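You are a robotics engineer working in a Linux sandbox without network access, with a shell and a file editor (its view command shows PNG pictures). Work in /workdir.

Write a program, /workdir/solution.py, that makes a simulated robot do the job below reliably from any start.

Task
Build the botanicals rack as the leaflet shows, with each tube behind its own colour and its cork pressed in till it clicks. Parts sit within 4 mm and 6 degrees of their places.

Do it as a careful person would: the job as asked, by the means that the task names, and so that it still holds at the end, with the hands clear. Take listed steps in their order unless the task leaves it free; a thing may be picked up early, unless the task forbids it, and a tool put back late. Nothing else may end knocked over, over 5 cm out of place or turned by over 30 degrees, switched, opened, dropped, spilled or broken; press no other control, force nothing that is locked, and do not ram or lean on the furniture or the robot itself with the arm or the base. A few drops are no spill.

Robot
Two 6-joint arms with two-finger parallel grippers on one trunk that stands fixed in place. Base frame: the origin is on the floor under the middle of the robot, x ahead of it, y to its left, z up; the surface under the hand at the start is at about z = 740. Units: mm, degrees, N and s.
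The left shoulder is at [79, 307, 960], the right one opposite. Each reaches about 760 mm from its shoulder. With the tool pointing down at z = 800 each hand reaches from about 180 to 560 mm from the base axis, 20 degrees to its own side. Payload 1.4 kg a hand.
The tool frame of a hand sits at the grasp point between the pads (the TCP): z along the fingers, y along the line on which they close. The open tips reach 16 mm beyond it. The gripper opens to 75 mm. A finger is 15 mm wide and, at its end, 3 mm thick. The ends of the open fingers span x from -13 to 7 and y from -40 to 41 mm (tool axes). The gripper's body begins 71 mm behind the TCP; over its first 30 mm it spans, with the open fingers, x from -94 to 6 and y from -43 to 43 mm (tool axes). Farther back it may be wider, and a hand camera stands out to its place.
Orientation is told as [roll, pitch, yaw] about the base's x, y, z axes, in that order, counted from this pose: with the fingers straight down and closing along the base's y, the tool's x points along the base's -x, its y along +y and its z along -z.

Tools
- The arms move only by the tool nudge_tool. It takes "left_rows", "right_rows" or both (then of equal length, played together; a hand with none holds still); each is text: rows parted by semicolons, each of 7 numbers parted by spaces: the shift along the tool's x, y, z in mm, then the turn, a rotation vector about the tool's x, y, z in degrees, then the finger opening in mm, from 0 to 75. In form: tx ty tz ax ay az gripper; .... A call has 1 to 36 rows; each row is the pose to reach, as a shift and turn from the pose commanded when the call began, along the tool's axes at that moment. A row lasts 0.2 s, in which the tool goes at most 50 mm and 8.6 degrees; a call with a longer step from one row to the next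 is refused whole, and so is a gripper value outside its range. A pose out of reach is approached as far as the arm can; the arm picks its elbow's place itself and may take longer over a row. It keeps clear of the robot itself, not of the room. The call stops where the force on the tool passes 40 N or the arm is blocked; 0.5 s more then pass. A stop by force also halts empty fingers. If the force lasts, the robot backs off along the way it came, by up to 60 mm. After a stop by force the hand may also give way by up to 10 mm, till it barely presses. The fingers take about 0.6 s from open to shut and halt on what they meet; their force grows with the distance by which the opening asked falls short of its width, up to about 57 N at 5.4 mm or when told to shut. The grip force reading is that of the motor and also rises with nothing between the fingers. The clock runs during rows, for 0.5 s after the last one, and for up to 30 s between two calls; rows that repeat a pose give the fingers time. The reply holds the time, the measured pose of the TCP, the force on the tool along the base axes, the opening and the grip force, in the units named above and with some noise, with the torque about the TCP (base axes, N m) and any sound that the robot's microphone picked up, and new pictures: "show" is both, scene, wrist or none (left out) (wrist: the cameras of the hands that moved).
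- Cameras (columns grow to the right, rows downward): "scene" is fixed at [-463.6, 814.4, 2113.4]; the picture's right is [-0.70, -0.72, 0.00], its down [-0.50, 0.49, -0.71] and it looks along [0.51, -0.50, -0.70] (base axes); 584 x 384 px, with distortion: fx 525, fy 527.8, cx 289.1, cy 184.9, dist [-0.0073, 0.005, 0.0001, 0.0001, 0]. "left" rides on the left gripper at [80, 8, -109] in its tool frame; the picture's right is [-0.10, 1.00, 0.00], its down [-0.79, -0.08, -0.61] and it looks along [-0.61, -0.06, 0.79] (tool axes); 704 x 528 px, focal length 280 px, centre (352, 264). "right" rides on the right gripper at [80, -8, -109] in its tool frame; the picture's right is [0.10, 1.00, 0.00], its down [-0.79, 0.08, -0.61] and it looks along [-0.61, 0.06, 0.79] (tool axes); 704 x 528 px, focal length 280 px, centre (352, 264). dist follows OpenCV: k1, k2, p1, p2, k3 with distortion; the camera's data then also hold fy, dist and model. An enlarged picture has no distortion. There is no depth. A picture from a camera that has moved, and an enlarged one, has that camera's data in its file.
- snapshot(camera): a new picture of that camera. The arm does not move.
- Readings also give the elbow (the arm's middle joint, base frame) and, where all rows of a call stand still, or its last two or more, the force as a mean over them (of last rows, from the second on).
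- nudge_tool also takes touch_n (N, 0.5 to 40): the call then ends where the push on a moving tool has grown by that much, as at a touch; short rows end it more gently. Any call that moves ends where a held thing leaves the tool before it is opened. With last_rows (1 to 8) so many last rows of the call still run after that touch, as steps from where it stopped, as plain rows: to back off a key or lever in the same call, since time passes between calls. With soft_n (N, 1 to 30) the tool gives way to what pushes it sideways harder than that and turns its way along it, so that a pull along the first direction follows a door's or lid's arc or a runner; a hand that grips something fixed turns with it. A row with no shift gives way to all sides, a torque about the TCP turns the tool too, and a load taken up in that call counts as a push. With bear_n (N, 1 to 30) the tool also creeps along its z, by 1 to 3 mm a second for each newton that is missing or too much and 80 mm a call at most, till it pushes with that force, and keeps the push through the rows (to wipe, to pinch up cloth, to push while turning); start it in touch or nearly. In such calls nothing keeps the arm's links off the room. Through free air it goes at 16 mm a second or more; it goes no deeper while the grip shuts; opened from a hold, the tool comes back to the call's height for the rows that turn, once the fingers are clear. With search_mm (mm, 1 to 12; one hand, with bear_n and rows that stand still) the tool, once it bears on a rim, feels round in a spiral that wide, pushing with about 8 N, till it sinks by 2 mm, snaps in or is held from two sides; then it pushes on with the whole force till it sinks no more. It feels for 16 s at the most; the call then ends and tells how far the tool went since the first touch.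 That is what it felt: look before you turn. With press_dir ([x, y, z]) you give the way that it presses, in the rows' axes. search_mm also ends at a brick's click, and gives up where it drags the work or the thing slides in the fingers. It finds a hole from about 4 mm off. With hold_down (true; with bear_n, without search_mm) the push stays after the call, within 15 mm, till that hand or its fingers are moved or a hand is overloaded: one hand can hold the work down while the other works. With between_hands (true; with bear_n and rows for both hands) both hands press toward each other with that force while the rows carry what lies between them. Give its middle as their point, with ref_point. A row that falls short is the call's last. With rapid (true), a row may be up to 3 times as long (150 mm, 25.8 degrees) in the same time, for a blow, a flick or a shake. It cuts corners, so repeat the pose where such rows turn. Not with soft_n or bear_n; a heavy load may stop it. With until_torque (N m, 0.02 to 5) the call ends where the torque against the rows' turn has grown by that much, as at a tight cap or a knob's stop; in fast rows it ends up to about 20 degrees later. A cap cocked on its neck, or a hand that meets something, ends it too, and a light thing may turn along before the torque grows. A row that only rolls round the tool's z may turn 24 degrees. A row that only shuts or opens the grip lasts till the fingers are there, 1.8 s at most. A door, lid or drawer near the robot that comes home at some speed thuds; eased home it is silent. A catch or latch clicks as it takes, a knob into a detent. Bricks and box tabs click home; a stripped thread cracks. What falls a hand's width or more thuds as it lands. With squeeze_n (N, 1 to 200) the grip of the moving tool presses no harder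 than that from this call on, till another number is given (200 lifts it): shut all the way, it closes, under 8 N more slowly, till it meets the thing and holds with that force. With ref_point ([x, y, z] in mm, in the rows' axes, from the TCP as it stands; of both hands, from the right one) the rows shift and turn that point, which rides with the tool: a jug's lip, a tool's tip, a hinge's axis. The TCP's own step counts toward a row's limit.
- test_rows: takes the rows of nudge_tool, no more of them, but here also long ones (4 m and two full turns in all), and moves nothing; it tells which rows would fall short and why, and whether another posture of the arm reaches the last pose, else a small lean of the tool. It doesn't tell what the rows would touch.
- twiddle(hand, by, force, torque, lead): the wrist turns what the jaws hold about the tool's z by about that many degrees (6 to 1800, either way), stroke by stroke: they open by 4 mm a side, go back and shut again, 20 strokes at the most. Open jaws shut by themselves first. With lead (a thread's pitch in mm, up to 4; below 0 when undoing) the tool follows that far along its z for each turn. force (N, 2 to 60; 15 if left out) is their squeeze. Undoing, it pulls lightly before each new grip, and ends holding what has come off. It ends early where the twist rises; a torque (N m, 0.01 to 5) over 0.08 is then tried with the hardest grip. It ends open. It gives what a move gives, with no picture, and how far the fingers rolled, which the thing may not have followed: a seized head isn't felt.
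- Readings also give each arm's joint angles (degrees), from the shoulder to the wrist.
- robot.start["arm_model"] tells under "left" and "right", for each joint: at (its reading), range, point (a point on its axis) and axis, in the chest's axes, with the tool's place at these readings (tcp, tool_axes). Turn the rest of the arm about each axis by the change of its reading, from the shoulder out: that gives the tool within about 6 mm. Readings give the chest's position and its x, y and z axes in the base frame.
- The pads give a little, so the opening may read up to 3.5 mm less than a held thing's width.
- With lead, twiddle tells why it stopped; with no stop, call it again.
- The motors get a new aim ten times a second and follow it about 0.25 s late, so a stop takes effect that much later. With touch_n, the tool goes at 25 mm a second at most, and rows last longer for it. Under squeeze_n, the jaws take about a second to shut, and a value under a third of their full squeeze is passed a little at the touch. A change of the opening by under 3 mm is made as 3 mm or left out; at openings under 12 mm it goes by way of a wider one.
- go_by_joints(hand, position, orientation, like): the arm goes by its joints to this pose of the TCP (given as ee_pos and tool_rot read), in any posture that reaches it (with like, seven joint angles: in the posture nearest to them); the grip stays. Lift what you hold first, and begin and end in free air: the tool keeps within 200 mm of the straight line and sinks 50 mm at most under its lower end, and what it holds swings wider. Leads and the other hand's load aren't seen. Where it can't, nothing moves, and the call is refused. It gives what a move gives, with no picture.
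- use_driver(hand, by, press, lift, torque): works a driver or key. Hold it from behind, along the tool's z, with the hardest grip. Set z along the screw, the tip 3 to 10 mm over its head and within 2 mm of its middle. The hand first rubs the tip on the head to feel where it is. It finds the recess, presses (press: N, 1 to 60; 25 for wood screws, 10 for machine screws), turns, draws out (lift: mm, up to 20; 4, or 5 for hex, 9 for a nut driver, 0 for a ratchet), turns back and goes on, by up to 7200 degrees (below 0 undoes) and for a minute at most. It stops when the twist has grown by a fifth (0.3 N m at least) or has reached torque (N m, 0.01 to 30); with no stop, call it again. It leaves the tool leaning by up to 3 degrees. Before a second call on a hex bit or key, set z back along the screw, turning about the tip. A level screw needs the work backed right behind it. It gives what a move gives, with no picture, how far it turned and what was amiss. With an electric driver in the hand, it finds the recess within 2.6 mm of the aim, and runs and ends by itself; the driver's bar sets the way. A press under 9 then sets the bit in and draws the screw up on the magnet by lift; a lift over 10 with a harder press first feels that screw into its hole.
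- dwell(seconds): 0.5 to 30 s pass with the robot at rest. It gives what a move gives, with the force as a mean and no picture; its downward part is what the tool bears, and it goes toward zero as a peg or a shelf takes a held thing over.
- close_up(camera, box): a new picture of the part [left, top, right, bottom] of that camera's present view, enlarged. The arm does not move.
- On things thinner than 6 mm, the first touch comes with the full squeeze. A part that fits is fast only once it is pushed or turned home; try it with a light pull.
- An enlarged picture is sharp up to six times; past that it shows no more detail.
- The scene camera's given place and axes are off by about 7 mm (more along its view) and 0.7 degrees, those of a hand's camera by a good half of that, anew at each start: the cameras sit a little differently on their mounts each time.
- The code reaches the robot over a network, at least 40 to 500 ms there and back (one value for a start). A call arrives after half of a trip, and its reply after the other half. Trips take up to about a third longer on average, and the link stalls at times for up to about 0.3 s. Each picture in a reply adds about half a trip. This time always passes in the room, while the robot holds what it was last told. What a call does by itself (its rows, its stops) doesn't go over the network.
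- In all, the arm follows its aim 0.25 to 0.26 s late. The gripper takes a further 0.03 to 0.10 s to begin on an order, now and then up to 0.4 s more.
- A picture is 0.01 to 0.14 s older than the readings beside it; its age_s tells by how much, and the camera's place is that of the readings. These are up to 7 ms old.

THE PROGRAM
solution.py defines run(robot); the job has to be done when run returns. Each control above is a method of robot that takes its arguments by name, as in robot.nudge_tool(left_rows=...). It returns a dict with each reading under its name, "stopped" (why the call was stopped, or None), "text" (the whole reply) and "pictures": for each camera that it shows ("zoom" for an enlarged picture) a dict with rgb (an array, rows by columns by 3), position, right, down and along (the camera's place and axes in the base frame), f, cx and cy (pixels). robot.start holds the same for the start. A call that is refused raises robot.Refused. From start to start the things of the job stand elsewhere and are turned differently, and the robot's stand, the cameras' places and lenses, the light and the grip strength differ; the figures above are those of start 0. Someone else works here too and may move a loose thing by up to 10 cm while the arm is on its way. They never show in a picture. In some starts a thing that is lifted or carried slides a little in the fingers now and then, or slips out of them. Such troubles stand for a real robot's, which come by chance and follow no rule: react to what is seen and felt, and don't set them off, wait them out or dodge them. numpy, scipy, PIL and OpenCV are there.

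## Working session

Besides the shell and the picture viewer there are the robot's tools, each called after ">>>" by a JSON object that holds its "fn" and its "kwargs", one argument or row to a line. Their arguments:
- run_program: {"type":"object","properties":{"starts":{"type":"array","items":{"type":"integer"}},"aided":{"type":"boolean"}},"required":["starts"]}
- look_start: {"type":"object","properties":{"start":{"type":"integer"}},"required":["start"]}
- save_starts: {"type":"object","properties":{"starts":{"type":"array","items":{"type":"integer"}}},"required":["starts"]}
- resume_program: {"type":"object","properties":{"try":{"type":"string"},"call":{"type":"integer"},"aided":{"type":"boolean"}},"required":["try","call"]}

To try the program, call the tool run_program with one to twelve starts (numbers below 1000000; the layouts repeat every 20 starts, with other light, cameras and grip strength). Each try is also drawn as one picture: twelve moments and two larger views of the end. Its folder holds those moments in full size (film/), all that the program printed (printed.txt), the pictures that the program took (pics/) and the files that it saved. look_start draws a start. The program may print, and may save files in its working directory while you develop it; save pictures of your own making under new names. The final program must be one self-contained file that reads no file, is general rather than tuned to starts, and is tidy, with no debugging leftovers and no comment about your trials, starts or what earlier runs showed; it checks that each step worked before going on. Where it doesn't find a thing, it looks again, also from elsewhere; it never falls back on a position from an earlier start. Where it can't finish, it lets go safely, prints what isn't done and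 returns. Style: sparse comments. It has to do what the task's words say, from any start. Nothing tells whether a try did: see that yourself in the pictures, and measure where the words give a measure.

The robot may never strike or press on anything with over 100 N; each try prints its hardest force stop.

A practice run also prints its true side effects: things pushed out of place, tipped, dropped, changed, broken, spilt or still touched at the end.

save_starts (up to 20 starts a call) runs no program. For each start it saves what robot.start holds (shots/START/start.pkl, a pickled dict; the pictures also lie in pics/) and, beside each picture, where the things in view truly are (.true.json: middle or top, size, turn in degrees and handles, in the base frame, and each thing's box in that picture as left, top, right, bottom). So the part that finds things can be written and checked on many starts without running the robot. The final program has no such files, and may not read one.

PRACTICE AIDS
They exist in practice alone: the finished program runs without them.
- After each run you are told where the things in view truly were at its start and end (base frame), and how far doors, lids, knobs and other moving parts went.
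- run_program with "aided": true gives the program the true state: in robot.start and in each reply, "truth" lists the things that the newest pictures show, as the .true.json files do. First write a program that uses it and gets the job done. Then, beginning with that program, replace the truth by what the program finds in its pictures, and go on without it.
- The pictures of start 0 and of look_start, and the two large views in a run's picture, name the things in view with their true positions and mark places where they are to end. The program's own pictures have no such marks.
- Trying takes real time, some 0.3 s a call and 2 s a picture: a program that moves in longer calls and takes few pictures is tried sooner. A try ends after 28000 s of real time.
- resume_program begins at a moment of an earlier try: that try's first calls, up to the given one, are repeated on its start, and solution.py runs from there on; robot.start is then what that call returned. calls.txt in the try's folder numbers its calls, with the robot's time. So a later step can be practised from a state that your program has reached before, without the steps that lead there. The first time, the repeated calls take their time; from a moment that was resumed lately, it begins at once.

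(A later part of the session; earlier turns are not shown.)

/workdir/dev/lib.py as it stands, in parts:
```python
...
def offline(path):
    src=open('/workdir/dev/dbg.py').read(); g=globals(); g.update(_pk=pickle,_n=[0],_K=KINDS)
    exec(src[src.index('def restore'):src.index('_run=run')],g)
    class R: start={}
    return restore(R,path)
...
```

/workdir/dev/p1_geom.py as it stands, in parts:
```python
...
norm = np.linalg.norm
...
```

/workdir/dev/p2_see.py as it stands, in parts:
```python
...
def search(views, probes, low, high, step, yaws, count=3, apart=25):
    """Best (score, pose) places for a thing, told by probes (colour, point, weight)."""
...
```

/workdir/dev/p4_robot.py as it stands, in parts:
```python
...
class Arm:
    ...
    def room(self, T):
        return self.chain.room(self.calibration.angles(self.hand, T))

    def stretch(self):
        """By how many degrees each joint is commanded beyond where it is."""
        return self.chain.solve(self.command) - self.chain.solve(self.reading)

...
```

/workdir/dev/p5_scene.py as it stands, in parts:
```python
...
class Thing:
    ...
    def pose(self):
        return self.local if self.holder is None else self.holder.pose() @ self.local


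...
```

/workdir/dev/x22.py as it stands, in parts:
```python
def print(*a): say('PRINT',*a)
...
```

```bash
cd /workdir; cat > dev/g.sh <<'EOF'
#!/bin/bash
for d in /workdir/runs/$1*; do echo "== ${d##*/}"; grep "^SCENE\|^SETUP\|^DRAW\|^RIGHT\|^RELAY\|^TROUBLE\|^RECOV\|^SKIP\|Error" $d/log.txt | awk '{ if ($1=="SCENE") printf "\n%s:", $2; else if ($1=="TROUBLE"||$1~/Error/) printf " <%s>", substr($0,9,45); else if ($1=="RIGHT"||$1=="DRAW") printf " %s(%s)", $1,$3; else printf " %s", $1 } END {print ""}' | grep -v '^$'; done
EOF
chmod +x dev/g.sh; dev/g.sh 036
```

```text
== 036_start140
side: RIGHT(0) RECOVERED
side: <no side was found within reach> <no side was found within reach> <no side was found within reach>
cork: SETUP SKIPPED
green: DRAW(f4) RELAY RIGHT(4) <the green has slipped> <the left arm was stopped on its way: stopped > RECOVERED
cork: SETUP SKIPPED
white: RIGHT(5) RECOVERED
== 036_start141
side: RECOVERED <the side does not go in> RECOVERED <the side does not go in> RECOVERED SETUP <or: max() iterable argument is empty>
cork: SETUP <the hand does not get to the cork> <the hand does not get to the cork> RECOVERED
yellow: SETUP <or: matmul: Input operand 1 does not have eno>
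cork: SETUP RECOVERED?
white: SETUP <or: matmul: Input operand 1 does not have eno>
== 036_start142
side: RECOVERED SETUP <or: max() iterable argument is empty>
cork: SETUP
blue: <no blue was found within reach> <no blue was found within reach> <no blue was found within reach>
cork: SETUP
white: SETUP
== 036_start143
side: SETUP RIGHT(0) RECOVERED
side: SETUP RELAY RIGHT(1) RECOVERED
cork: SETUP RECOVERED?
blue: <no blue was found within reach> <no blue was found within reach> <no blue was found within reach>
cork: SETUP
white: RELAY RELAY <the white is not where it was> <the fingers missed the white> RELAY RIGHT(5) RECOVERED
== 036_start145
side: DRAW(f1) RELAY RIGHT(1) RECOVERED
side: <no side was found within reach> <no side was found within reach> <no side was found within reach>
cork: SETUP RECOVERED
green: RELAY RIGHT(4) RECOVERED
cork: SKIPPED
white: <the fingers missed the white> <the fingers missed the white> <the fingers missed the white>
== 036_start146
side: RIGHT(0) RECOVERED
side: SETUP RIGHT(1) RECOVERED
cork: SETUP RECOVERED
brown: <the fingers missed the brown> <that is not the brown one> <the fingers missed the brown>
cork: RIGHT(3) <the left arm was stopped on its way: stopped > RIGHT(3) <the fingers missed the cork> RIGHT(3) RIGHT(2) RECOVERED?
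white: <no white was found within reach> <no white was found within reach> <no white was found within reach>
```

```bash
cd /workdir; cat > /tmp/sc.py <<'EOF'
import sys,re
L=open(f'/workdir/runs/{sys.argv[1]}/log.txt').read().split('\nSCENE')[int(sys.argv[2])].split('\n')
pat=sys.argv[3]; n=int(sys.argv[4]) if len(sys.argv)>4 else 14
i=next((k for k,l in enumerate(L) if l.startswith('DROPPED')),0); out=[]
for l in L[max(i-4,0):]:
    if l.startswith('  find'):
        w=l.split(); 
        if float(w[3])+float(w[4])<0.95: continue
    if re.search(pat,l) and 'refind' not in l: out.append(l[:105])
print('--',*sys.argv[1:3]); print('\n'.join(out[:n]))
EOF
for a in "140 2" "145 2" "142 4" "143 4" "146 6"; do set -- $a; python3 /tmp/sc.py 036_start$1 $2 "  find|TROUBLE|  tube" 5; done; for a in "145 6" "146 4"; do set -- $a; python3 /tmp/sc.py 036_start$1 $2 "  find|TROUBLE|  tube|occup|stand|close |PLAN" 6; done;  grep -h -A3 "SETUP FAILED" runs/036_start14[123]/log.txt | grep -v "^ #\|^--" | cut -c1-120 | grep -v "~~\|SETUP\|SCENE" | sort | uniq -c
```

```text
-- 036_start140 2
  find side f0 0.80 0.87 [364.5 -39.7 748.3] -87.13 15.11
  find side f0 0.55 0.63 [365.0 -23.3 741.7] 94.50 0.05
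  find side f0 0.53 0.55 [368.2 -41.2 740.4] -83.73 0.04
  find side f1 0.69 0.48 [353.4 -53.9 740.5] -79.41 0.10
  find side f1 0.55 0.44 [357.8 -36.2 740.1] 119.13 0.02
-- 036_start145 2
  find side f0 0.79 0.75 [368.3 137.5 740.0] 98.43 0.15
  find side f0 0.56 0.58 [369.5 129.0 740.8] 98.92 0.07
  find side f0 0.44 0.61 [365.8 137.5 738.1] 99.27 0.11
  find side f1 0.51 0.49 [374.2 128.6 740.7] 98.68 0.26
  find cork f2 0.45 0.60 [203.0 -429.8 740.3] 12.58 0.01
-- 036_start142 4
  find cork cork 0.79 0.96 [454.7 342.9 740.0] 0.00 0.02
  find cork cork 0.35 0.92 [455.1 342.7 739.6] -0.00 0.02
  find cork f2 0.82 0.60 [456.2 350.0 739.3] -28.52 0.06
  find cork f2 0.36 0.68 [245.2 -476.1 739.9] 178.29 0.02
  find cork f3 0.75 0.60 [457.9 343.2 740.0] 0.00 0.03
-- 036_start143 4
  tube 0 blue [-1.0]
  find blue f4 0.44 0.62 [252.1 -285.5 760.1] -18.77 19.15
  find blue f4 0.27 0.77 [293.4 -276.4 741.1] -108.08 0.17
TROUBLE no blue was found within reach
  find blue f4 0.45 0.70 [245.8 -268.1 744.7] -20.54 13.19
-- 036_start146 6
  find white pestle 0.55 0.42 [261.5 -556.4 731.0] 8.00 0.12
  find white pestle 0.53 0.42 [262.9 -541.3 740.1] 0.00 0.27
  find white f5 0.70 0.93 [420.9 -264.8 740.0] 177.94 0.01
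  find white f5 0.43 0.60 [692.4 -204.1 740.2] 1.14 0.04
TROUBLE no white was found within reach
-- 036_start145 6
  find side f0 0.86 0.78 [368.8 137.2 739.4] 98.44 0.32
  find side f0 0.61 0.64 [369.5 127.7 741.8] 98.31 0.24
  find side f0 0.49 0.59 [367.1 139.0 740.0] 98.50 0.07
  find side f1 0.58 0.53 [336.2 142.1 767.9] 102.51 53.52
  occupied [4.7 4.6]
  tube 1 white [-0.6]
-- 036_start146 4
  occupied [4.3]
  tube 0 brown [-0.5]
PLAN brown right 40.00 20.20
  @94 stand
  stand block 0.76 564 [-0.1 0.2 0.2 -1.0 2.8 3.0]
  close brown 0.43 198 [-0.1 -0.2 0.0 0.1 0.2 0.4]
      4 
      1     raise Trouble("no clear way for the hand")
      1     raise Trouble(f"the {part.name} is not where it was")
      1   File "solution.py", line 1504, in travel
      1   File "solution.py", line 1674, in see_standing
      1 <run_path>.Trouble: no clear way for the hand
      2 ValueError: matmul: Input operand 1 does not have enough dimensions (has 0, gufunc core with signature (n?,k),(k,m?)->(n
      2 ValueError: max() iterable argument is empty
```

```bash
cd /workdir; grep -h -A1 "occupied" runs/02*/log.txt runs/031*/log.txt runs/036*/log.txt | grep -B1 "  tube" | grep -v "^--" | paste - - | sort | uniq | cut -c1-70 | tr -s ' \t' ' ' | paste - - - ; grep -h "^  tube" runs/031*/log.txt | awk '{gsub(/[][]/,""); i=0; n=split("blue brown pink yellow green white",N," "); for(k=1;k<=n;k++) if(N[k]==$3) i=k; v=$(3+i); if(!($3 in m)||v<m[$3]) m[$3]=v} END {for(k in m) printf "%s %s; ",k,m[k]; print ""}'; python3 /tmp/sc.py 036_start141 1 "  find|TROUBLE|stand |close |PLAN|grasp|  held|  at|TRUE rack side" 22
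```

```text
 occupied [2.4 3.4 3.5 2.9 2.6 4.3] tube 0 white [-1.0]	 occupied [2.6 3.5 3.1 2.5 2.1 4.0] tube 0 white [-1.0]	 occupied [2.7 3.6 2.8 2.9 2.5 4.7] tube 0 white [-1.0]
 occupied [2.7 4.5 4.4 8.6] tube 2 brown [0.4]	 occupied [4.1] tube 0 brown [-0.3]	 occupied [4.1] tube 0 green [-1.0]
 occupied [4.3] tube 0 brown [-0.5]	 occupied [4.4] tube 0 blue [-1.0]	 occupied [4.4] tube 0 brown [-0.3]
 occupied [4.6 1.9] tube 0 white [-0.9]	 occupied [4.6 4.2] tube 0 blue [-1.0 -0.8]	 occupied [4.7 4.6] tube 1 white [-0.6]
 occupied [4.8 4.7] tube 0 blue [-1.0 -0.7]	 occupied [5.0] tube 0 green [-1.0]	 occupied [5.1 4.9] tube 0 blue [-1.0 -0.8]
 occupied [5.1] tube 0 blue [-1.0]	 occupied [5.1] tube 0 green [-1.0]	 occupied [5.2 4.5] tube 1 white [-0.5]
 occupied [5.2] tube 0 blue [-1.0]	 occupied [5.3 4.5] tube 1 white [-0.6]	 occupied [5.5 4.4] tube 1 white [-0.5]
 occupied [5.7] tube 0 blue [-1.0]	 occupied [9.0 3.9 5.0] tube 0 pink [0.9]	
brown 0.4; white 0.2; yellow 0.7; pink 1.0; green 0.6; blue 0.2; 
-- 036_start141 1
  find side f0 0.50 0.78 [249.1 137.7 743.6] -138.30 0.30
  find side f0 0.36 0.79 [249.1 137.6 743.6] -138.30 0.30
  find side f1 0.46 0.53 [242.1 116.8 740.2] 42.12 0.07
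PLAN side left -0.00 23.01
  stand side 0.85 151 [0.1 -0.1 -0.1 0.3 1.2 -0.0]
  close side 0.91 280 [-0.5 0.2 -0.3 0.8 0.9 2.1]
grasp miss [0.3 -0.0 0.5] 13.10
   TRUE rack side [322.0 299.0 794.0] -64.00 [747.0, 841.0]
   TRUE rack side [318.0 299.0 813.0] -64.00 [766.0, 859.0]
   TRUE rack side [420.0 90.0 820.0] -96.00 [771.0, 869.0]
  held 0.41 104 1 [0.2 -0.0 0.2 -0.2 -0.1 -15.4]
  at 36 [-0.2 -0.1 0.6 -1.1 0.9 34.6]
   TRUE rack side [419.0 88.0 817.0] -97.00 [768.0, 866.0]
  held 0.44 206 2 [0.5 -0.4 -0.3 0.6 0.6 -16.2]
  at 20 [0.3 -0.5 -0.8 1.2 0.1 31.6]
   TRUE rack side [419.0 89.0 813.0] -96.00 [764.0, 862.0]
  held 0.52 309 3 [0.5 -0.5 -0.8 0.8 0.6 -16.2]
  at 9 [0.2 -0.2 -0.7 0.8 -0.1 26.7]
   TRUE rack side [420.0 89.0 807.0] -96.00 [757.0, 856.0]
   TRUE rack side [415.0 91.0 805.0] -96.00 [756.0, 854.0]
   TRUE rack side [415.0 91.0 800.0] -96.00 [751.0, 849.0]
   TRUE rack side [418.0 89.0 798.0] -96.00 [750.0, 846.0]
```

```bash
cd /workdir; python3 /tmp/sc.py 036_start141 1 "SLIP|GRIPPED|grasp|  held|travel|@.* held|TROUBLE" 40 | sed -n '/grasp/,$p' | head -16; echo; python3 /tmp/sc.py 036_start141 2 "TROUBLE|stand |close |PLAN|grasp|settle" 60 | sed -n '/PLAN/,/TROUBLE/p' | head -20; grep -h "SLIP" runs/02[4-9]*/log.txt runs/031*/log.txt | awk '{print $2,$5}' | tr '\n' ' '
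```

```text
grasp miss [0.3 -0.0 0.5] 13.10
   GRIPPED side [8.7 13.1 -2.1] z 788.14 w 13.10
   SLIP side [9.7 14.6 -30.2] z 824.53 w 12.90
travel left [305.0 301.0 868.0] [401.0 92.0 872.0]
   SLIP side [1.4 14.5 -30.3] z 848.80 w 12.90
  held 0.41 104 1 [0.2 -0.0 0.2 -0.2 -0.1 -15.4]
  @28 held
  held 0.44 206 2 [0.5 -0.4 -0.3 0.6 0.6 -16.2]
  @29 held
  held 0.52 309 3 [0.5 -0.5 -0.8 0.8 0.6 -16.2]
  @30 held
   SLIP side [2.7 9.1 -13.2] z 809.90 w 12.90
   SLIP side [0.6 11.9 -12.4] z 808.91 w 12.90
   SLIP side [0.7 15.6 -12.5] z 808.91 w 12.90
   SLIP side [1.3 11.5 -12.6] z 809.27 w 12.90
TROUBLE the side does not go in

PLAN cork right 30.00 17.19
  stand cork 0.85 55 [-0.1 0.0 -0.0 0.4 3.4 -0.8]
   settle [-0.2 -2.1 -2.7] 0.56
   settle [0.6 -0.5 1.3] 0.23
  close cork 0.74 118 [-0.2 0.2 -0.0 0.4 -0.1 0.3]
   settle [0.2 -1.7 -1.7] 0.25
   settle [0.5 -1.1 0.6] 0.27
   settle [0.8 1.8 4.2] 0.54
   settle [1.3 2.7 3.5] 0.68
   settle [-0.8 -1.9 -5.2] 0.38
   settle [-0.9 -1.9 -3.9] 0.36
   settle [0.5 1.7 4.1] 0.42
TROUBLE the hand does not get to the cork
PLAN cork right 40.00 15.76
  stand cork 0.90 59 [-0.1 0.0 -0.0 2.0 4.6 -0.9]
   settle [-1.2 0.1 -1.9] 0.40
   settle [-0.4 0.7 2.9] 0.30
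   settle [0.0 0.1 2.4] 0.28
   settle [0.4 0.8 3.0] 0.30
  close cork 0.70 122 [-0.2 0.1 0.0 0.4 0.3 0.8]
side -1.8] side -2.5] side -2.1] side -0.2] rail -1.7] green -2.2] green 3.8] yellow -2.6] yellow -2.2] yellow -4.3] yellow -1.9] pink -2.7] pink -3.0] pink -2.4] brown -2.1] brown -2.5] brown -2.4] blue -2.5] blue -1.3] blue -2.6] blue -3.1] cork 0.5] cork 4.2] cork 7.4] cork 0.4] cork 0.6] cork 3.3] cork 5.9] cork 0.1] cork -2.2] cork 0.3] cork 0.5] cork -0.7] cork 0.5] cork 3.3] cork -0.9] cork -0.9] cork -0.0] cork 0.4] cork 0.1] cork 1.2] cork 1.4] side -3.5] rail -0.2] green -0.3] yellow -0.4] pink -0.5] pink -1.0] brown -1.0] blue -1.5] blue -1.4] blue -2.0] cork 0.1] cork 3.2] cork 0.1] cork -5.9] cork 3.0] side 0.8] side -0.7] side 0.2] rail 0.4] rail -0.2] rail 3.5] rail 3.8] rail -86.5] rail -82.2] side 1.1] side -1.8] side -0.8] side -1.3] rail 0.3] blue -0.7] brown 2.2] pink -0.6] pink -1.2] yellow -0.3] green -0.9] cork 2.2] cork 3.7] cork 1.5] cork 1.1] cork -1.4] cork 1.2] cork 1.6] cork 1.6] cork 1.2] cork -1.5] cork 0.6] cork 1.7] cork 1.9] cork 1.6] cork 3.9] side -1.3] side -0.3] side -0.6] side 1.9] blue 3.9] blue 2.6] brown -1.4] brown -1.9] pink -2.1] yellow -1.0] green -1.9] green -1.4] cork -1.6] cork -0.2] cork 0.2] cork 3.5] cork 6.7] cork 0.5] cork 2.5] cork -0.8] cork -0.8] cork 2.3] cork 5.7] cork 10.4] cork 0.7] cork -1.3] cork -0.2] cork 3.0] cork 6.9] cork -0.5] cork 0.6] cork -0.2] cork 2.3] cork -0.6] cork -1.3] cork 3.5] cork 0.6] cork -0.9] white 0.3] white 0.3] side -0.9] side 0.6] side -1.3] rail -1.5] green -2.3] green 12.6] green 13.3] green 12.0] green 13.6] green -2.4] green -1.2] green -2.4] yellow -2.1] yellow -1.9] pink -1.2] brown -0.5] blue -1.7] blue -1.1] side -2.3] side -1.7] side -1.8] side -2.2] side -1.7] side -1.9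] side -3.1] side -2.2] side -2.4] side -2.0] side -3.5] side -2.7] side -2.6] side -2.2] side -2.5] side -2.1] side -2.6] side -2.3] side -0.9] side 0.6] side -3.4] side -0.6] side -4.4] side -3.5] side -5.7] side -2.0] rail -1.5] brown -1.5] pink -1.6] pink -2.2] yellow -0.3] yellow -3.6] yellow -1.6] side 2.6] side -1.5] side 1.3] rail -1.0] blue -1.9] blue 3.5] pink -1.5] pink -1.5] yellow -1.6] yellow -2.2] green -1.0] green -0.5] green -1.2] green -1.4] cork -0.1] cork -0.3] cork 3.1] cork 5.4] cork 0.8] cork -0.9] cork -1.1] cork 2.9] cork -1.5] cork 1.9] cork -0.9] cork -0.8] white -0.2] white -0.8] white -8.7] side -0.5] side 0.2] green -1.0] green -0.9] green -3.1] yellow -0.7] pink -1.6] pink -0.4] blue -1.2] cork -0.2] cork 2.4] cork 6.6] cork -0.7] cork -0.4] cork 2.5] cork 7.1] cork -1.0] cork 0.9] cork 3.5] cork -0.6] cork 1.8] cork -1.8] white -8.1] side -1.5] side 1.1] side -3.3] side 0.4] rail -1.1] green -2.6] green -3.6] green -0.5] yellow -2.3] yellow -2.9] yellow -1.9] pink -6.5] brown -2.6] blue -1.8] blue -1.9] blue 3.6] cork 0.4] cork 2.8] cork 6.0] cork 0.8] cork -0.9] cork -0.5] cork -0.3] cork 3.0] cork 6.0] cork 8.7] cork -0.2] cork 1.5] cork -0.7] cork -0.1] cork 3.3] cork -0.4] cork -1.0] cork 0.3] cork 4.1] cork 0.2] cork 0.4] cork 4.1] cork 0.3] cork 1.8] white -5.0] white -9.9] side -1.6] side -1.2] side -0.1] side 2.5] rail -0.3] green -0.6] yellow -0.7] pink -1.6] pink -1.5] brown -0.7] blue -1.5] blue -0.8] cork 0.3] cork -0.6] cork 3.6] cork 3.1] cork -0.5] cork 0.4] cork 3.8] cork 6.6] cork 10.3] cork 0.9] cork -0.4] cork 2.6] cork -0.4] cork -0.6] cork 0.7] cork 3.4] cork -0.3] side 0.4] side -1.3] side 2.0] side -2.8] side -1.4] side -0.7] blue -3.6] blue -4.9] blue -2.0] blue -5.3] brown -3.5] brown -3.5] pink -2.9] pink -3.2] yellow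 1.1] yellow -2.0] yellow -3.7] green -2.2] green -2.7] cork -0.7] cork 1.3] cork 3.9] cork 0.1] cork -1.0] cork -0.7] cork 3.0] cork 0.5] cork -2.5] cork 2.6] cork -0.3] cork -1.4] cork 2.1] cork -0.6] white -0.7] white -2.1] side -0.3] side -1.6] side -0.1] rail -1.0] blue 3.8] blue 6.5] blue 4.8] brown -1.6] pink -2.0] pink -3.6] pink -6.8] yellow -1.0] green -1.9] cork 0.7] cork 0.0] cork 3.5] cork 0.5] cork -1.1] cork -0.1] cork 4.1] cork 0.1] cork -0.1] cork -0.3] cork 4.1] cork -0.1] cork 0.6] cork 4.4] cork 0.5] cork 0.9] cork 4.5] cork 0.2] cork -0.1] white -0.5] white -1.3] side -0.8] side 1.3] blue -0.8] brown 0.9] brown -0.9] pink -1.0] yellow -1.0] green -1.2] cork -0.3] cork 4.1] cork 0.6] cork -0.8] cork 3.9] cork 0.9] cork 2.3] cork -0.1] cork 3.8] cork 1.1] white 0.2] side -1.2] side 0.4] side -0.8] blue -3.2] brown -2.3] pink -2.4] pink -2.0] yellow -1.4] green -1.4] cork -0.4] cork 0.8] cork -0.4] cork 2.7] cork 5.6] cork 0.5] cork 0.5] cork -0.9] cork -0.3] cork -0.4] cork 2.8] cork 5.1] cork 9.5] cork 0.3] cork 0.2] cork -0.1] cork -0.6] cork 2.5] cork 5.6] cork 0.2] cork -1.2] cork -0.1] cork -0.0] cork 3.5] cork -0.1] cork -0.4] cork -0.1] cork 3.5] cork 0.0] white -0.1] side -1.9] side 0.5] side -0.5] side -2.7] rail -0.6] green -2.2] green -1.9] green -2.5] pink -0.7] brown -1.8] blue -1.8] cork -0.4] cork -0.6] cork 3.1] cork -0.6] cork -0.8] cork -0.6] cork 2.4] cork -0.6] cork 0.0] cork 2.7] cork -0.5] cork 0.5] cork 0.1] cork 3.3] cork -0.3] cork -0.8] cork -1.3] cork 2.8] cork -0.2] cork 0.8] white -0.6] white -3.5] white -3.5] white -2.8] white -7.0] side -1.3] side 1.3] side -1.5] blue -2.7] blue -1.8] brown -1.5] brown -1.5] pink -2.9] pink -2.7] yellow -21.6] yellow -23.2] yellow -19.3] green -1.9] cork -2.2] cork -1.1] cork -1.6] cork 1.8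] cork 5.0] cork -1.0] cork -1.0] cork -2.1] cork -0.8] cork -0.4] cork 2.2] cork 4.9] cork -0.2] cork -1.8] cork -1.3] cork -0.3] cork 2.3] cork 5.3] cork -0.6] cork -1.8] cork -0.9] cork 1.3] cork 2.2] cork -1.1] cork 2.4] cork -1.2] cork -0.9] white -1.5] side -2.7] side -1.6] side -2.4] side -0.4] side -1.2] side -4.0] side -2.4] side -82.1] side -1.2] side 0.6] side 3.3] side 0.2] side 2.1] side 0.4] blue -2.1] blue -1.9] brown -1.7] brown -1.3] pink -2.0] pink -1.7] yellow -1.7] yellow -1.2] yellow -1.6] green -1.1] green -2.1] green -1.9] cork -0.9] cork 1.3] cork -1.1] cork 2.2] cork -0.5] cork -1.9] cork 0.6] cork 1.1] cork -0.5] cork 0.8] white -0.5] white -0.0] side -3.4] side -4.0] side -3.2] side -0.4] side -1.9] side -1.0] rail -1.0] blue -1.1] blue -3.1] brown -1.2] pink -1.1] pink -3.1] yellow -1.2] yellow -2.1] green -1.8] cork 0.4] cork 3.2] cork 5.9] cork 9.2] cork 1.4] cork -0.3] cork -0.0] cork 3.0] cork 5.2] cork 10.1] cork -22.4] cork 1.3] cork -16.3] white 0.2] cork 0.3] cork 1.1] cork 5.1] cork 8.6] cork 1.0] side -1.9] side -0.5] side -2.3] side -2.6] blue -4.2] blue -2.4] blue -2.9] brown -2.5] brown -3.1] pink -3.2] pink -3.0] pink -1.7] yellow -2.2] yellow -2.5] green -1.2] green -2.0] green -2.9] cork -1.0] cork 3.2] cork 6.4] cork -0.2] cork -1.4] cork 3.7] cork 8.2] cork 0.2] cork -0.1] cork 3.2] cork 0.1] cork 0.2] cork 3.7] cork 0.4] cork 0.0] cork 3.5] cork 7.7] cork 0.4] cork 0.5] white -1.7] white -1.5] side -1.1] green -1.4] yellow -1.8] brown -2.1] blue -2.0] blue -0.1] cork -0.2] cork 1.9] cork -0.5] cork 3.2] cork 6.8] cork 10.1] cork 0.3] cork 0.8] cork 3.6] cork -0.1] cork 0.2] cork 3.2] cork 8.1] cork 0.3] cork -0.6] cork 2.1] cork 0.6] cork -0.5] side -0.9] side -2.8] side 1.9] green -0.6] yellow 0.2] pink 0.1] brown -0.3] cork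 2.0] cork 5.2] cork 1.9] cork 2.1] cork -2.3] cork 1.6] cork 5.4] cork 9.3] cork -0.6] cork -1.4] cork 2.7] cork -0.9] cork -2.8] cork 2.0] cork 5.0] cork 8.5] cork -1.2] cork -0.2] cork 0.5] cork 1.6] cork -1.2] white 0.8] side 1.2] side -1.5] rail -0.5] blue -3.9] brown -2.3] brown -2.6] pink -2.4] pink -3.9] yellow -2.2] yellow -2.3] green -2.7] cork -0.7] cork 2.0] cork 5.3] cork 8.1] cork -0.4] cork -2.0] cork -0.0] cork 4.8] cork 0.8] cork -0.2] cork 0.9] cork 4.0] cork 0.4] cork -0.3] cork 3.3] cork 0.3] cork -1.1] cork -1.9] cork 2.9] cork 0.2] white -1.4] white -5.2] side -5.1] side 0.0] side 1.2] rail 0.4] blue -4.8] blue -2.0] brown -2.7] brown -2.4] pink -4.4] pink -1.4] pink -0.5] yellow -2.9] yellow -1.5] green -1.5] green -0.7] cork 0.5] cork -0.2] cork 0.2] cork 2.6] cork -0.3] cork 3.2] cork 6.3] cork 0.3] cork 3.4] cork 0.3] cork 3.1] cork 0.8] cork -0.4] cork -0.2] cork 3.1] cork -0.1] white -0.7] white 0.4] side -1.3] side 0.0] side -0.8] side -1.0] side -0.4] side 1.1] blue -0.4] blue -1.1] brown -1.6] pink -15.9] pink -15.4] yellow -0.6] green -0.4] cork -0.3] cork 3.2] cork 5.1] cork 0.8] cork 0.0] cork 3.7] cork 0.3] cork 0.4] cork 4.7] cork 0.9] cork 0.3] cork 4.4] cork 0.7] cork 0.2] cork 4.3] cork 0.8] white 0.8] side 0.9] side 0.7] side 1.5] rail 0.1] rail -0.5] rail -0.9] blue -2.0] blue -1.7] blue -1.4] brown -17.8] brown -17.9] brown -2.1] pink -2.8] pink -6.6] pink -1.4] pink -1.2] yellow -2.6] yellow -6.8] green -1.4] cork 0.3] cork 1.3] cork 1.1] cork 0.2] cork 0.3] cork 3.5] cork 7.2] cork 0.1] cork -0.4] cork 0.8] cork 4.0] cork 0.7] cork -0.8] cork 1.0] cork 4.4] cork 0.9] cork 2.7] cork -0.8] cork 4.2] cork 1.1] white -0.3] white -0.2] side 0.5] side -2.5] rail -1.1] green -2.3] pink -1.7] brown -1.0] blue -1.0] cork 0.9] cork 4.0]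 cork 1.3] cork -0.4] cork 0.0] cork -0.0] cork 2.4] cork -1.4] cork -0.3] cork 1.7] cork 4.6] cork 7.9] cork 0.1] cork 0.2] cork 3.5] cork -0.2] cork -0.6] cork 3.4] cork 7.5] cork 0.5] white -1.4] side 2.3] side -0.1] blue -1.6] blue -2.8] cork 0.5] cork 3.3] cork -1.2] cork -0.5] cork 3.0] cork 5.5] cork 0.0] cork -0.3] cork 3.3] cork 0.7] cork -0.0] cork 2.6] cork 4.5] cork 0.5] cork 1.6] cork -1.1] cork 1.7] cork 4.5] cork 7.5] cork 0.1] side -3.4] side -3.2] side 1.6] side 2.1] side 0.6] rail -0.1] rail -0.8] blue -3.1] blue -4.8] pink -1.5] yellow -1.2] green -1.1] cork -0.4] cork -0.6] cork 2.5] cork 5.3] cork 0.8] cork 0.0] cork -0.4] cork 3.0] cork 0.8] cork -0.4] cork -0.3] cork 1.5] cork -0.1] cork -1.1] cork -0.5] cork 1.9] cork 0.7] white 0.4] side -1.4] side -0.2] side 0.5] side -0.4] green -1.9] yellow -2.2] pink -1.3] blue -1.3] cork 1.2] cork 1.9] cork 4.7] cork 9.0] cork -0.2] cork 1.3] cork -0.6] cork 3.9] cork 6.1] cork 1.0] cork -0.7] cork 2.1] cork 4.5] cork 7.8] cork 0.4] cork 1.5] cork 3.8] cork 6.9] cork 0.4] cork 0.5] cork 3.7] cork 0.5] side -3.6] side -2.9] side -2.4] side -1.1] side -1.7] rail 1.8] rail -0.1] blue -1.4] blue -1.6] brown -1.6] pink -2.3] yellow -1.7] green -1.3] cork -1.2] cork 2.3] cork 6.1] cork -1.4] cork -0.5] cork -0.8] cork 1.7] cork 5.3] cork -0.0] cork -2.2] cork -1.3] cork 3.0] cork 6.5] cork 0.1] cork -0.6] cork 2.3] cork 5.8] cork -0.2] cork -0.7] cork -0.1] cork 2.2] white -2.3] 
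```

```bash
cd /workdir; grep -B16 -m1 "TROUBLE the hand does not get" runs/036_start141/log.txt | cut -c1-105 | sed 's/ 0.0 0.0 0.0 47.0//' | grep -v TROUBLE | paste - - | cut -c1-135; python3 - <<'EOF'
exec(open('/workdir/dev/lib.py').read())
L=open('runs/036_start141/log.txt').read(); n=re.search(r'does not get to the cork\nCK (\d+)',L[L.index('TROUBLE the hand does not'):]).group(1)
job=offline(f'runs/036_start141/ck{n}.pkl'); a=job.arms[1]; print(a.q,a.chain.range.T,a.room(a.pose()),a.stretch())
EOF
```

```text
  close cork 0.74 118 [-0.2 0.2 -0.0 0.4 -0.1 0.3]	 #389 r 6 [3.2 -0.9 4.9 -0.1 0.1 0.0 47.0]  -> [334.2 233.1 781.1] F [-0.8 -2.1 0.4]
   settle [0.2 -1.7 -1.7] 0.25	 #390 r 6 [1.5 -0.7 0.5]  -> [334.1 232.3 778.8] F [1.2 0.8 0.1] w 46.90  
   settle [0.5 -1.1 0.6] 0.27	 #391 r 6 [0.1 -0.7 -0.6]  -> [334.0 229.6 775.4] F [0.0 0.6 0.2] w 46.90  
   settle [0.8 1.8 4.2] 0.54	 #392 r 6 [-2.7 0.2 -1.7]  -> [333.2 228.9 776.1] F [0.0 0.1 0.5] w 46.90  
   settle [1.3 2.7 3.5] 0.68	 #393 r 6 [-3.1 0.2 -1.0]  -> [335.6 233.0 784.6] F [-1.4 -1.3 -0.8] w 46.90  
   settle [-0.8 -1.9 -5.2] 0.38	 #394 r 6 [3.1 -0.2 2.3]  -> [335.4 233.2 783.2] F [-0.2 -0.1 0.6] w 46.90  
   settle [-0.9 -1.9 -3.9] 0.36	 #395 r 6 [2.7 -0.2 1.5]  -> [333.8 229.9 775.4] F [-0.1 1.7 -0.5] w 46.90  
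   settle [0.5 1.7 4.1] 0.42	PRINT Trouble: the hand does not get to the cork
[62.89 66.32 52.11 29.41 90.99  1.85] [[-148.  -88.    2.  -88.    2. -118.]
 [ 173.  118.  175.   88.  178.  118.]] 22.112642078876753 [-0.13 -0.06 -0.13 -0.24 -0.17  0.06]
```

```bash
cd /workdir; cat > /tmp/t96.py <<'EOF'
import glob,re,sys,numpy as np
S=[];G=[]
for f in glob.glob(f'/workdir/runs/{sys.argv[1]}*/log.txt'):
    t=open(f).read()
    for m in re.finditer(r'\n  close (\w+)(.*?)\n(grasp miss \[(.*?)\]|TROUBLE)',t,re.S):
        s=[np.array(x.split(),float) for x in re.findall(r'settle \[(.*?)\]',m.group(2))]
        S.append([np.linalg.norm(x) for x in s])
        if m.group(4): G.append(np.r_[np.array(m.group(4).split(),float)])
print(len(S),'tries',np.bincount([len(s) for s in S]),'final',np.percentile([s[-1] for s in S],[50,75,90,95,99,100]).round(1))
for k in range(9): 
    v=[s[k] for s in S if len(s)>k]
    if v: print(k,len(v),np.percentile(v,[25,50,75,90]).round(1),end='; ')
print('\ngrasp',np.percentile(abs(np.array(G)),[50,90,100],axis=0).round(1).tolist())
EOF
python3 /tmp/t96.py 031; python3 /tmp/t96.py 036
```

```text
177 tries [ 0 44 41 18 15 11 19 29] final [0.8 0.9 1.2 1.6 2.7 3.1]
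0 177 [1.  1.3 1.8 2.4]; 1 133 [0.9 1.2 1.6 2.1]; 2 92 [1.  1.4 2.  3.1]; 3 74 [1.  1.5 2.  3.1]; 4 59 [1.1 1.3 1.8 2.6]; 5 48 [0.7 1.2 1.4 1.6]; 6 29 [1.1 1.3 1.8 2.5]; 
grasp [[0.5, 0.4, 0.5], [1.3, 0.8, 1.2], [5.8, 3.8, 4.0]]
80 tries [ 0 23 26  3  5  7  2 14] final [0.8 0.9 1.6 2.4 4.2 4.5]
0 80 [0.9 1.3 1.7 2.2]; 1 57 [0.8 1.1 1.4 1.7]; 2 31 [1.2 1.5 1.8 2.7]; 3 28 [1.1 1.3 1.8 2.6]; 4 23 [0.7 1.3 2.3 3.1]; 5 16 [1.3 2.1 2.6 3.6]; 6 14 [1.5 1.8 2.5 3.7]; 
grasp [[0.5, 0.3, 0.5], [1.2, 0.8, 1.5], [2.5, 1.4, 3.1]]
```

```bash
cd /workdir; c() { cut -c1-${1:-150}; }; grep -B5 -m1 "PRINT Trouble: the green has slipped" runs/036_start140/log.txt | c 130; grep -B2 -m1 "PRINT Trouble: the left arm was stopped" runs/036_start140/log.txt | c 170; echo; grep -B6 -m1 "PRINT Trouble: the left arm was stopped" runs/036_start146/log.txt | c 140;  python3 /tmp/sc.py 036_start146 5 "RIGHT|grasp|TROUBLE|close " 20 | c 70; echo; grep -B4 -m1 "stopped in row" runs/036_start143/log.txt | c 170; grep "stopped" runs/036_start143/log.txt | grep -v "left the tool" | head -2 | c 200
```

```text
   GRIPPED green [5.0 -2.3 -1.6] z 804.57 w 24.00
 #473 l 6 [-0.6 -0.2 0.4 0.1 -0.2 0.1 0.0]  -> [486.9 272.2 854.1] F [-0.4 0.2 0.4] w 24.00  
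   TRUE cardamom tube [492.0 273.0 805.0] 13.00 [742.0, 867.0]
   SLIP green [5.9 -2.0 -35.8] z 840.73 w 16.80
 #474 l 9 [-25.1 -0.8 -31.1 0.0 0.0 0.0 0.0]  -> [485.3 273.1 890.1] F [-0.2 0.3 -0.9] w 16.80  
PRINT Trouble: the green has slipped
   TRUE cardamom tube [492.0 272.0 803.0] 13.00 [740.0, 865.0]
 #475 l 13 [83.6 151.1 -223.0 -11.7 26.7 -22.9 0.0]  -> [485.8 273.4 892.1] F [1.5 -0.4 -0.1] w 0.00 stopped in row 1 (left hand): the held thing left the tool; the comma
PRINT Trouble: the left arm was stopped on its way: stopped in row 1 (left hand): the held thing left the tool; the commanded pose is now the measured one

   TRUE cork [491.0 336.0 789.0] -84.00 [776.0, 802.0]
 #541 l 8 [-30.7 -0.0 -25.7 0.0 0.0 0.0 0.0]  -> [482.7 342.2 808.4] F [0.0 0.2 0.5] w 18.90  
travel left [487.0 326.0 818.0] [487.0 326.0 798.0]
   TRUE cork [488.0 337.0 753.0] -82.00 [740.0, 766.0]
   SLIP cork [39.6 -7.9 -5.5] z 793.50 w 0.00
 #542 l 27 [-12.9 -4.6 9.2 -13.3 45.4 -137.4 0.0]  -> [486.5 342.4 814.5] F [0.7 0.4 -0.1] w 0.00 stopped in row 3 (left hand): the held thi
PRINT Trouble: the left arm was stopped on its way: stopped in row 3 (left hand): the held thing left the tool; the commanded pose is now th
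-- 036_start146 5
RIGHT cork 3 left 180.00 50.00 19.47
  close cork 0.54 146 [-0.1 -0.1 -0.0 1.6 -0.2 -0.4]
grasp miss [0.8 -0.3 0.0] 18.90
TROUBLE the left arm was stopped on its way: stopped in row 3 (left ha
RIGHT cork 3 left -0.00 -45.00 18.16
  close cork 0.65 158 [-0.2 -0.1 -0.0 0.3 -0.1 0.1]
grasp miss [0.1 0.2 0.5] 24.90
TROUBLE the fingers missed the cork
RIGHT cork 3 left 180.00 50.00 16.47
  close cork 0.54 146 [-0.1 -0.1 -0.0 1.2 -0.4 -0.1]
grasp miss [1.2 -0.5 -0.2] 18.70
RIGHT cork 2 left 180.00 45.00 10.92
  close cork 0.60 86 [-0.0 -0.1 -0.1 1.0 0.1 -0.3]
grasp miss [1.1 0.6 0.9] 25.70

   settle [4.8 0.7 -9.8] 1.59
 #594 r 5 [-0.6 0.0 2.4 0.0 0.0 0.0 0.0]  -> [322.3 -325.5 775.3] F [2.0 0.7 36.9] w 22.80  
   TRUE pestle [343.0 -325.0 776.0] -87.00 [754.0, 798.0]
   SLIP white [13.2 -4.9 -3.3] z 779.97 w 22.80
 #595 r 5 [-1.6 0.1 2.1 -0.0 -0.3 0.0 0.0]  -> [317.7 -325.9 784.6] F [-0.4 -0.2 -0.4] w 22.80 stopped in row 5 (right hand): the force on the tool passed its limit at 40
 #595 r 5 [-1.6 0.1 2.1 -0.0 -0.3 0.0 0.0]  -> [317.7 -325.9 784.6] F [-0.4 -0.2 -0.4] w 22.80 stopped in row 5 (right hand): the force on the tool passed its limit at 40 N (the readings are from afte
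```

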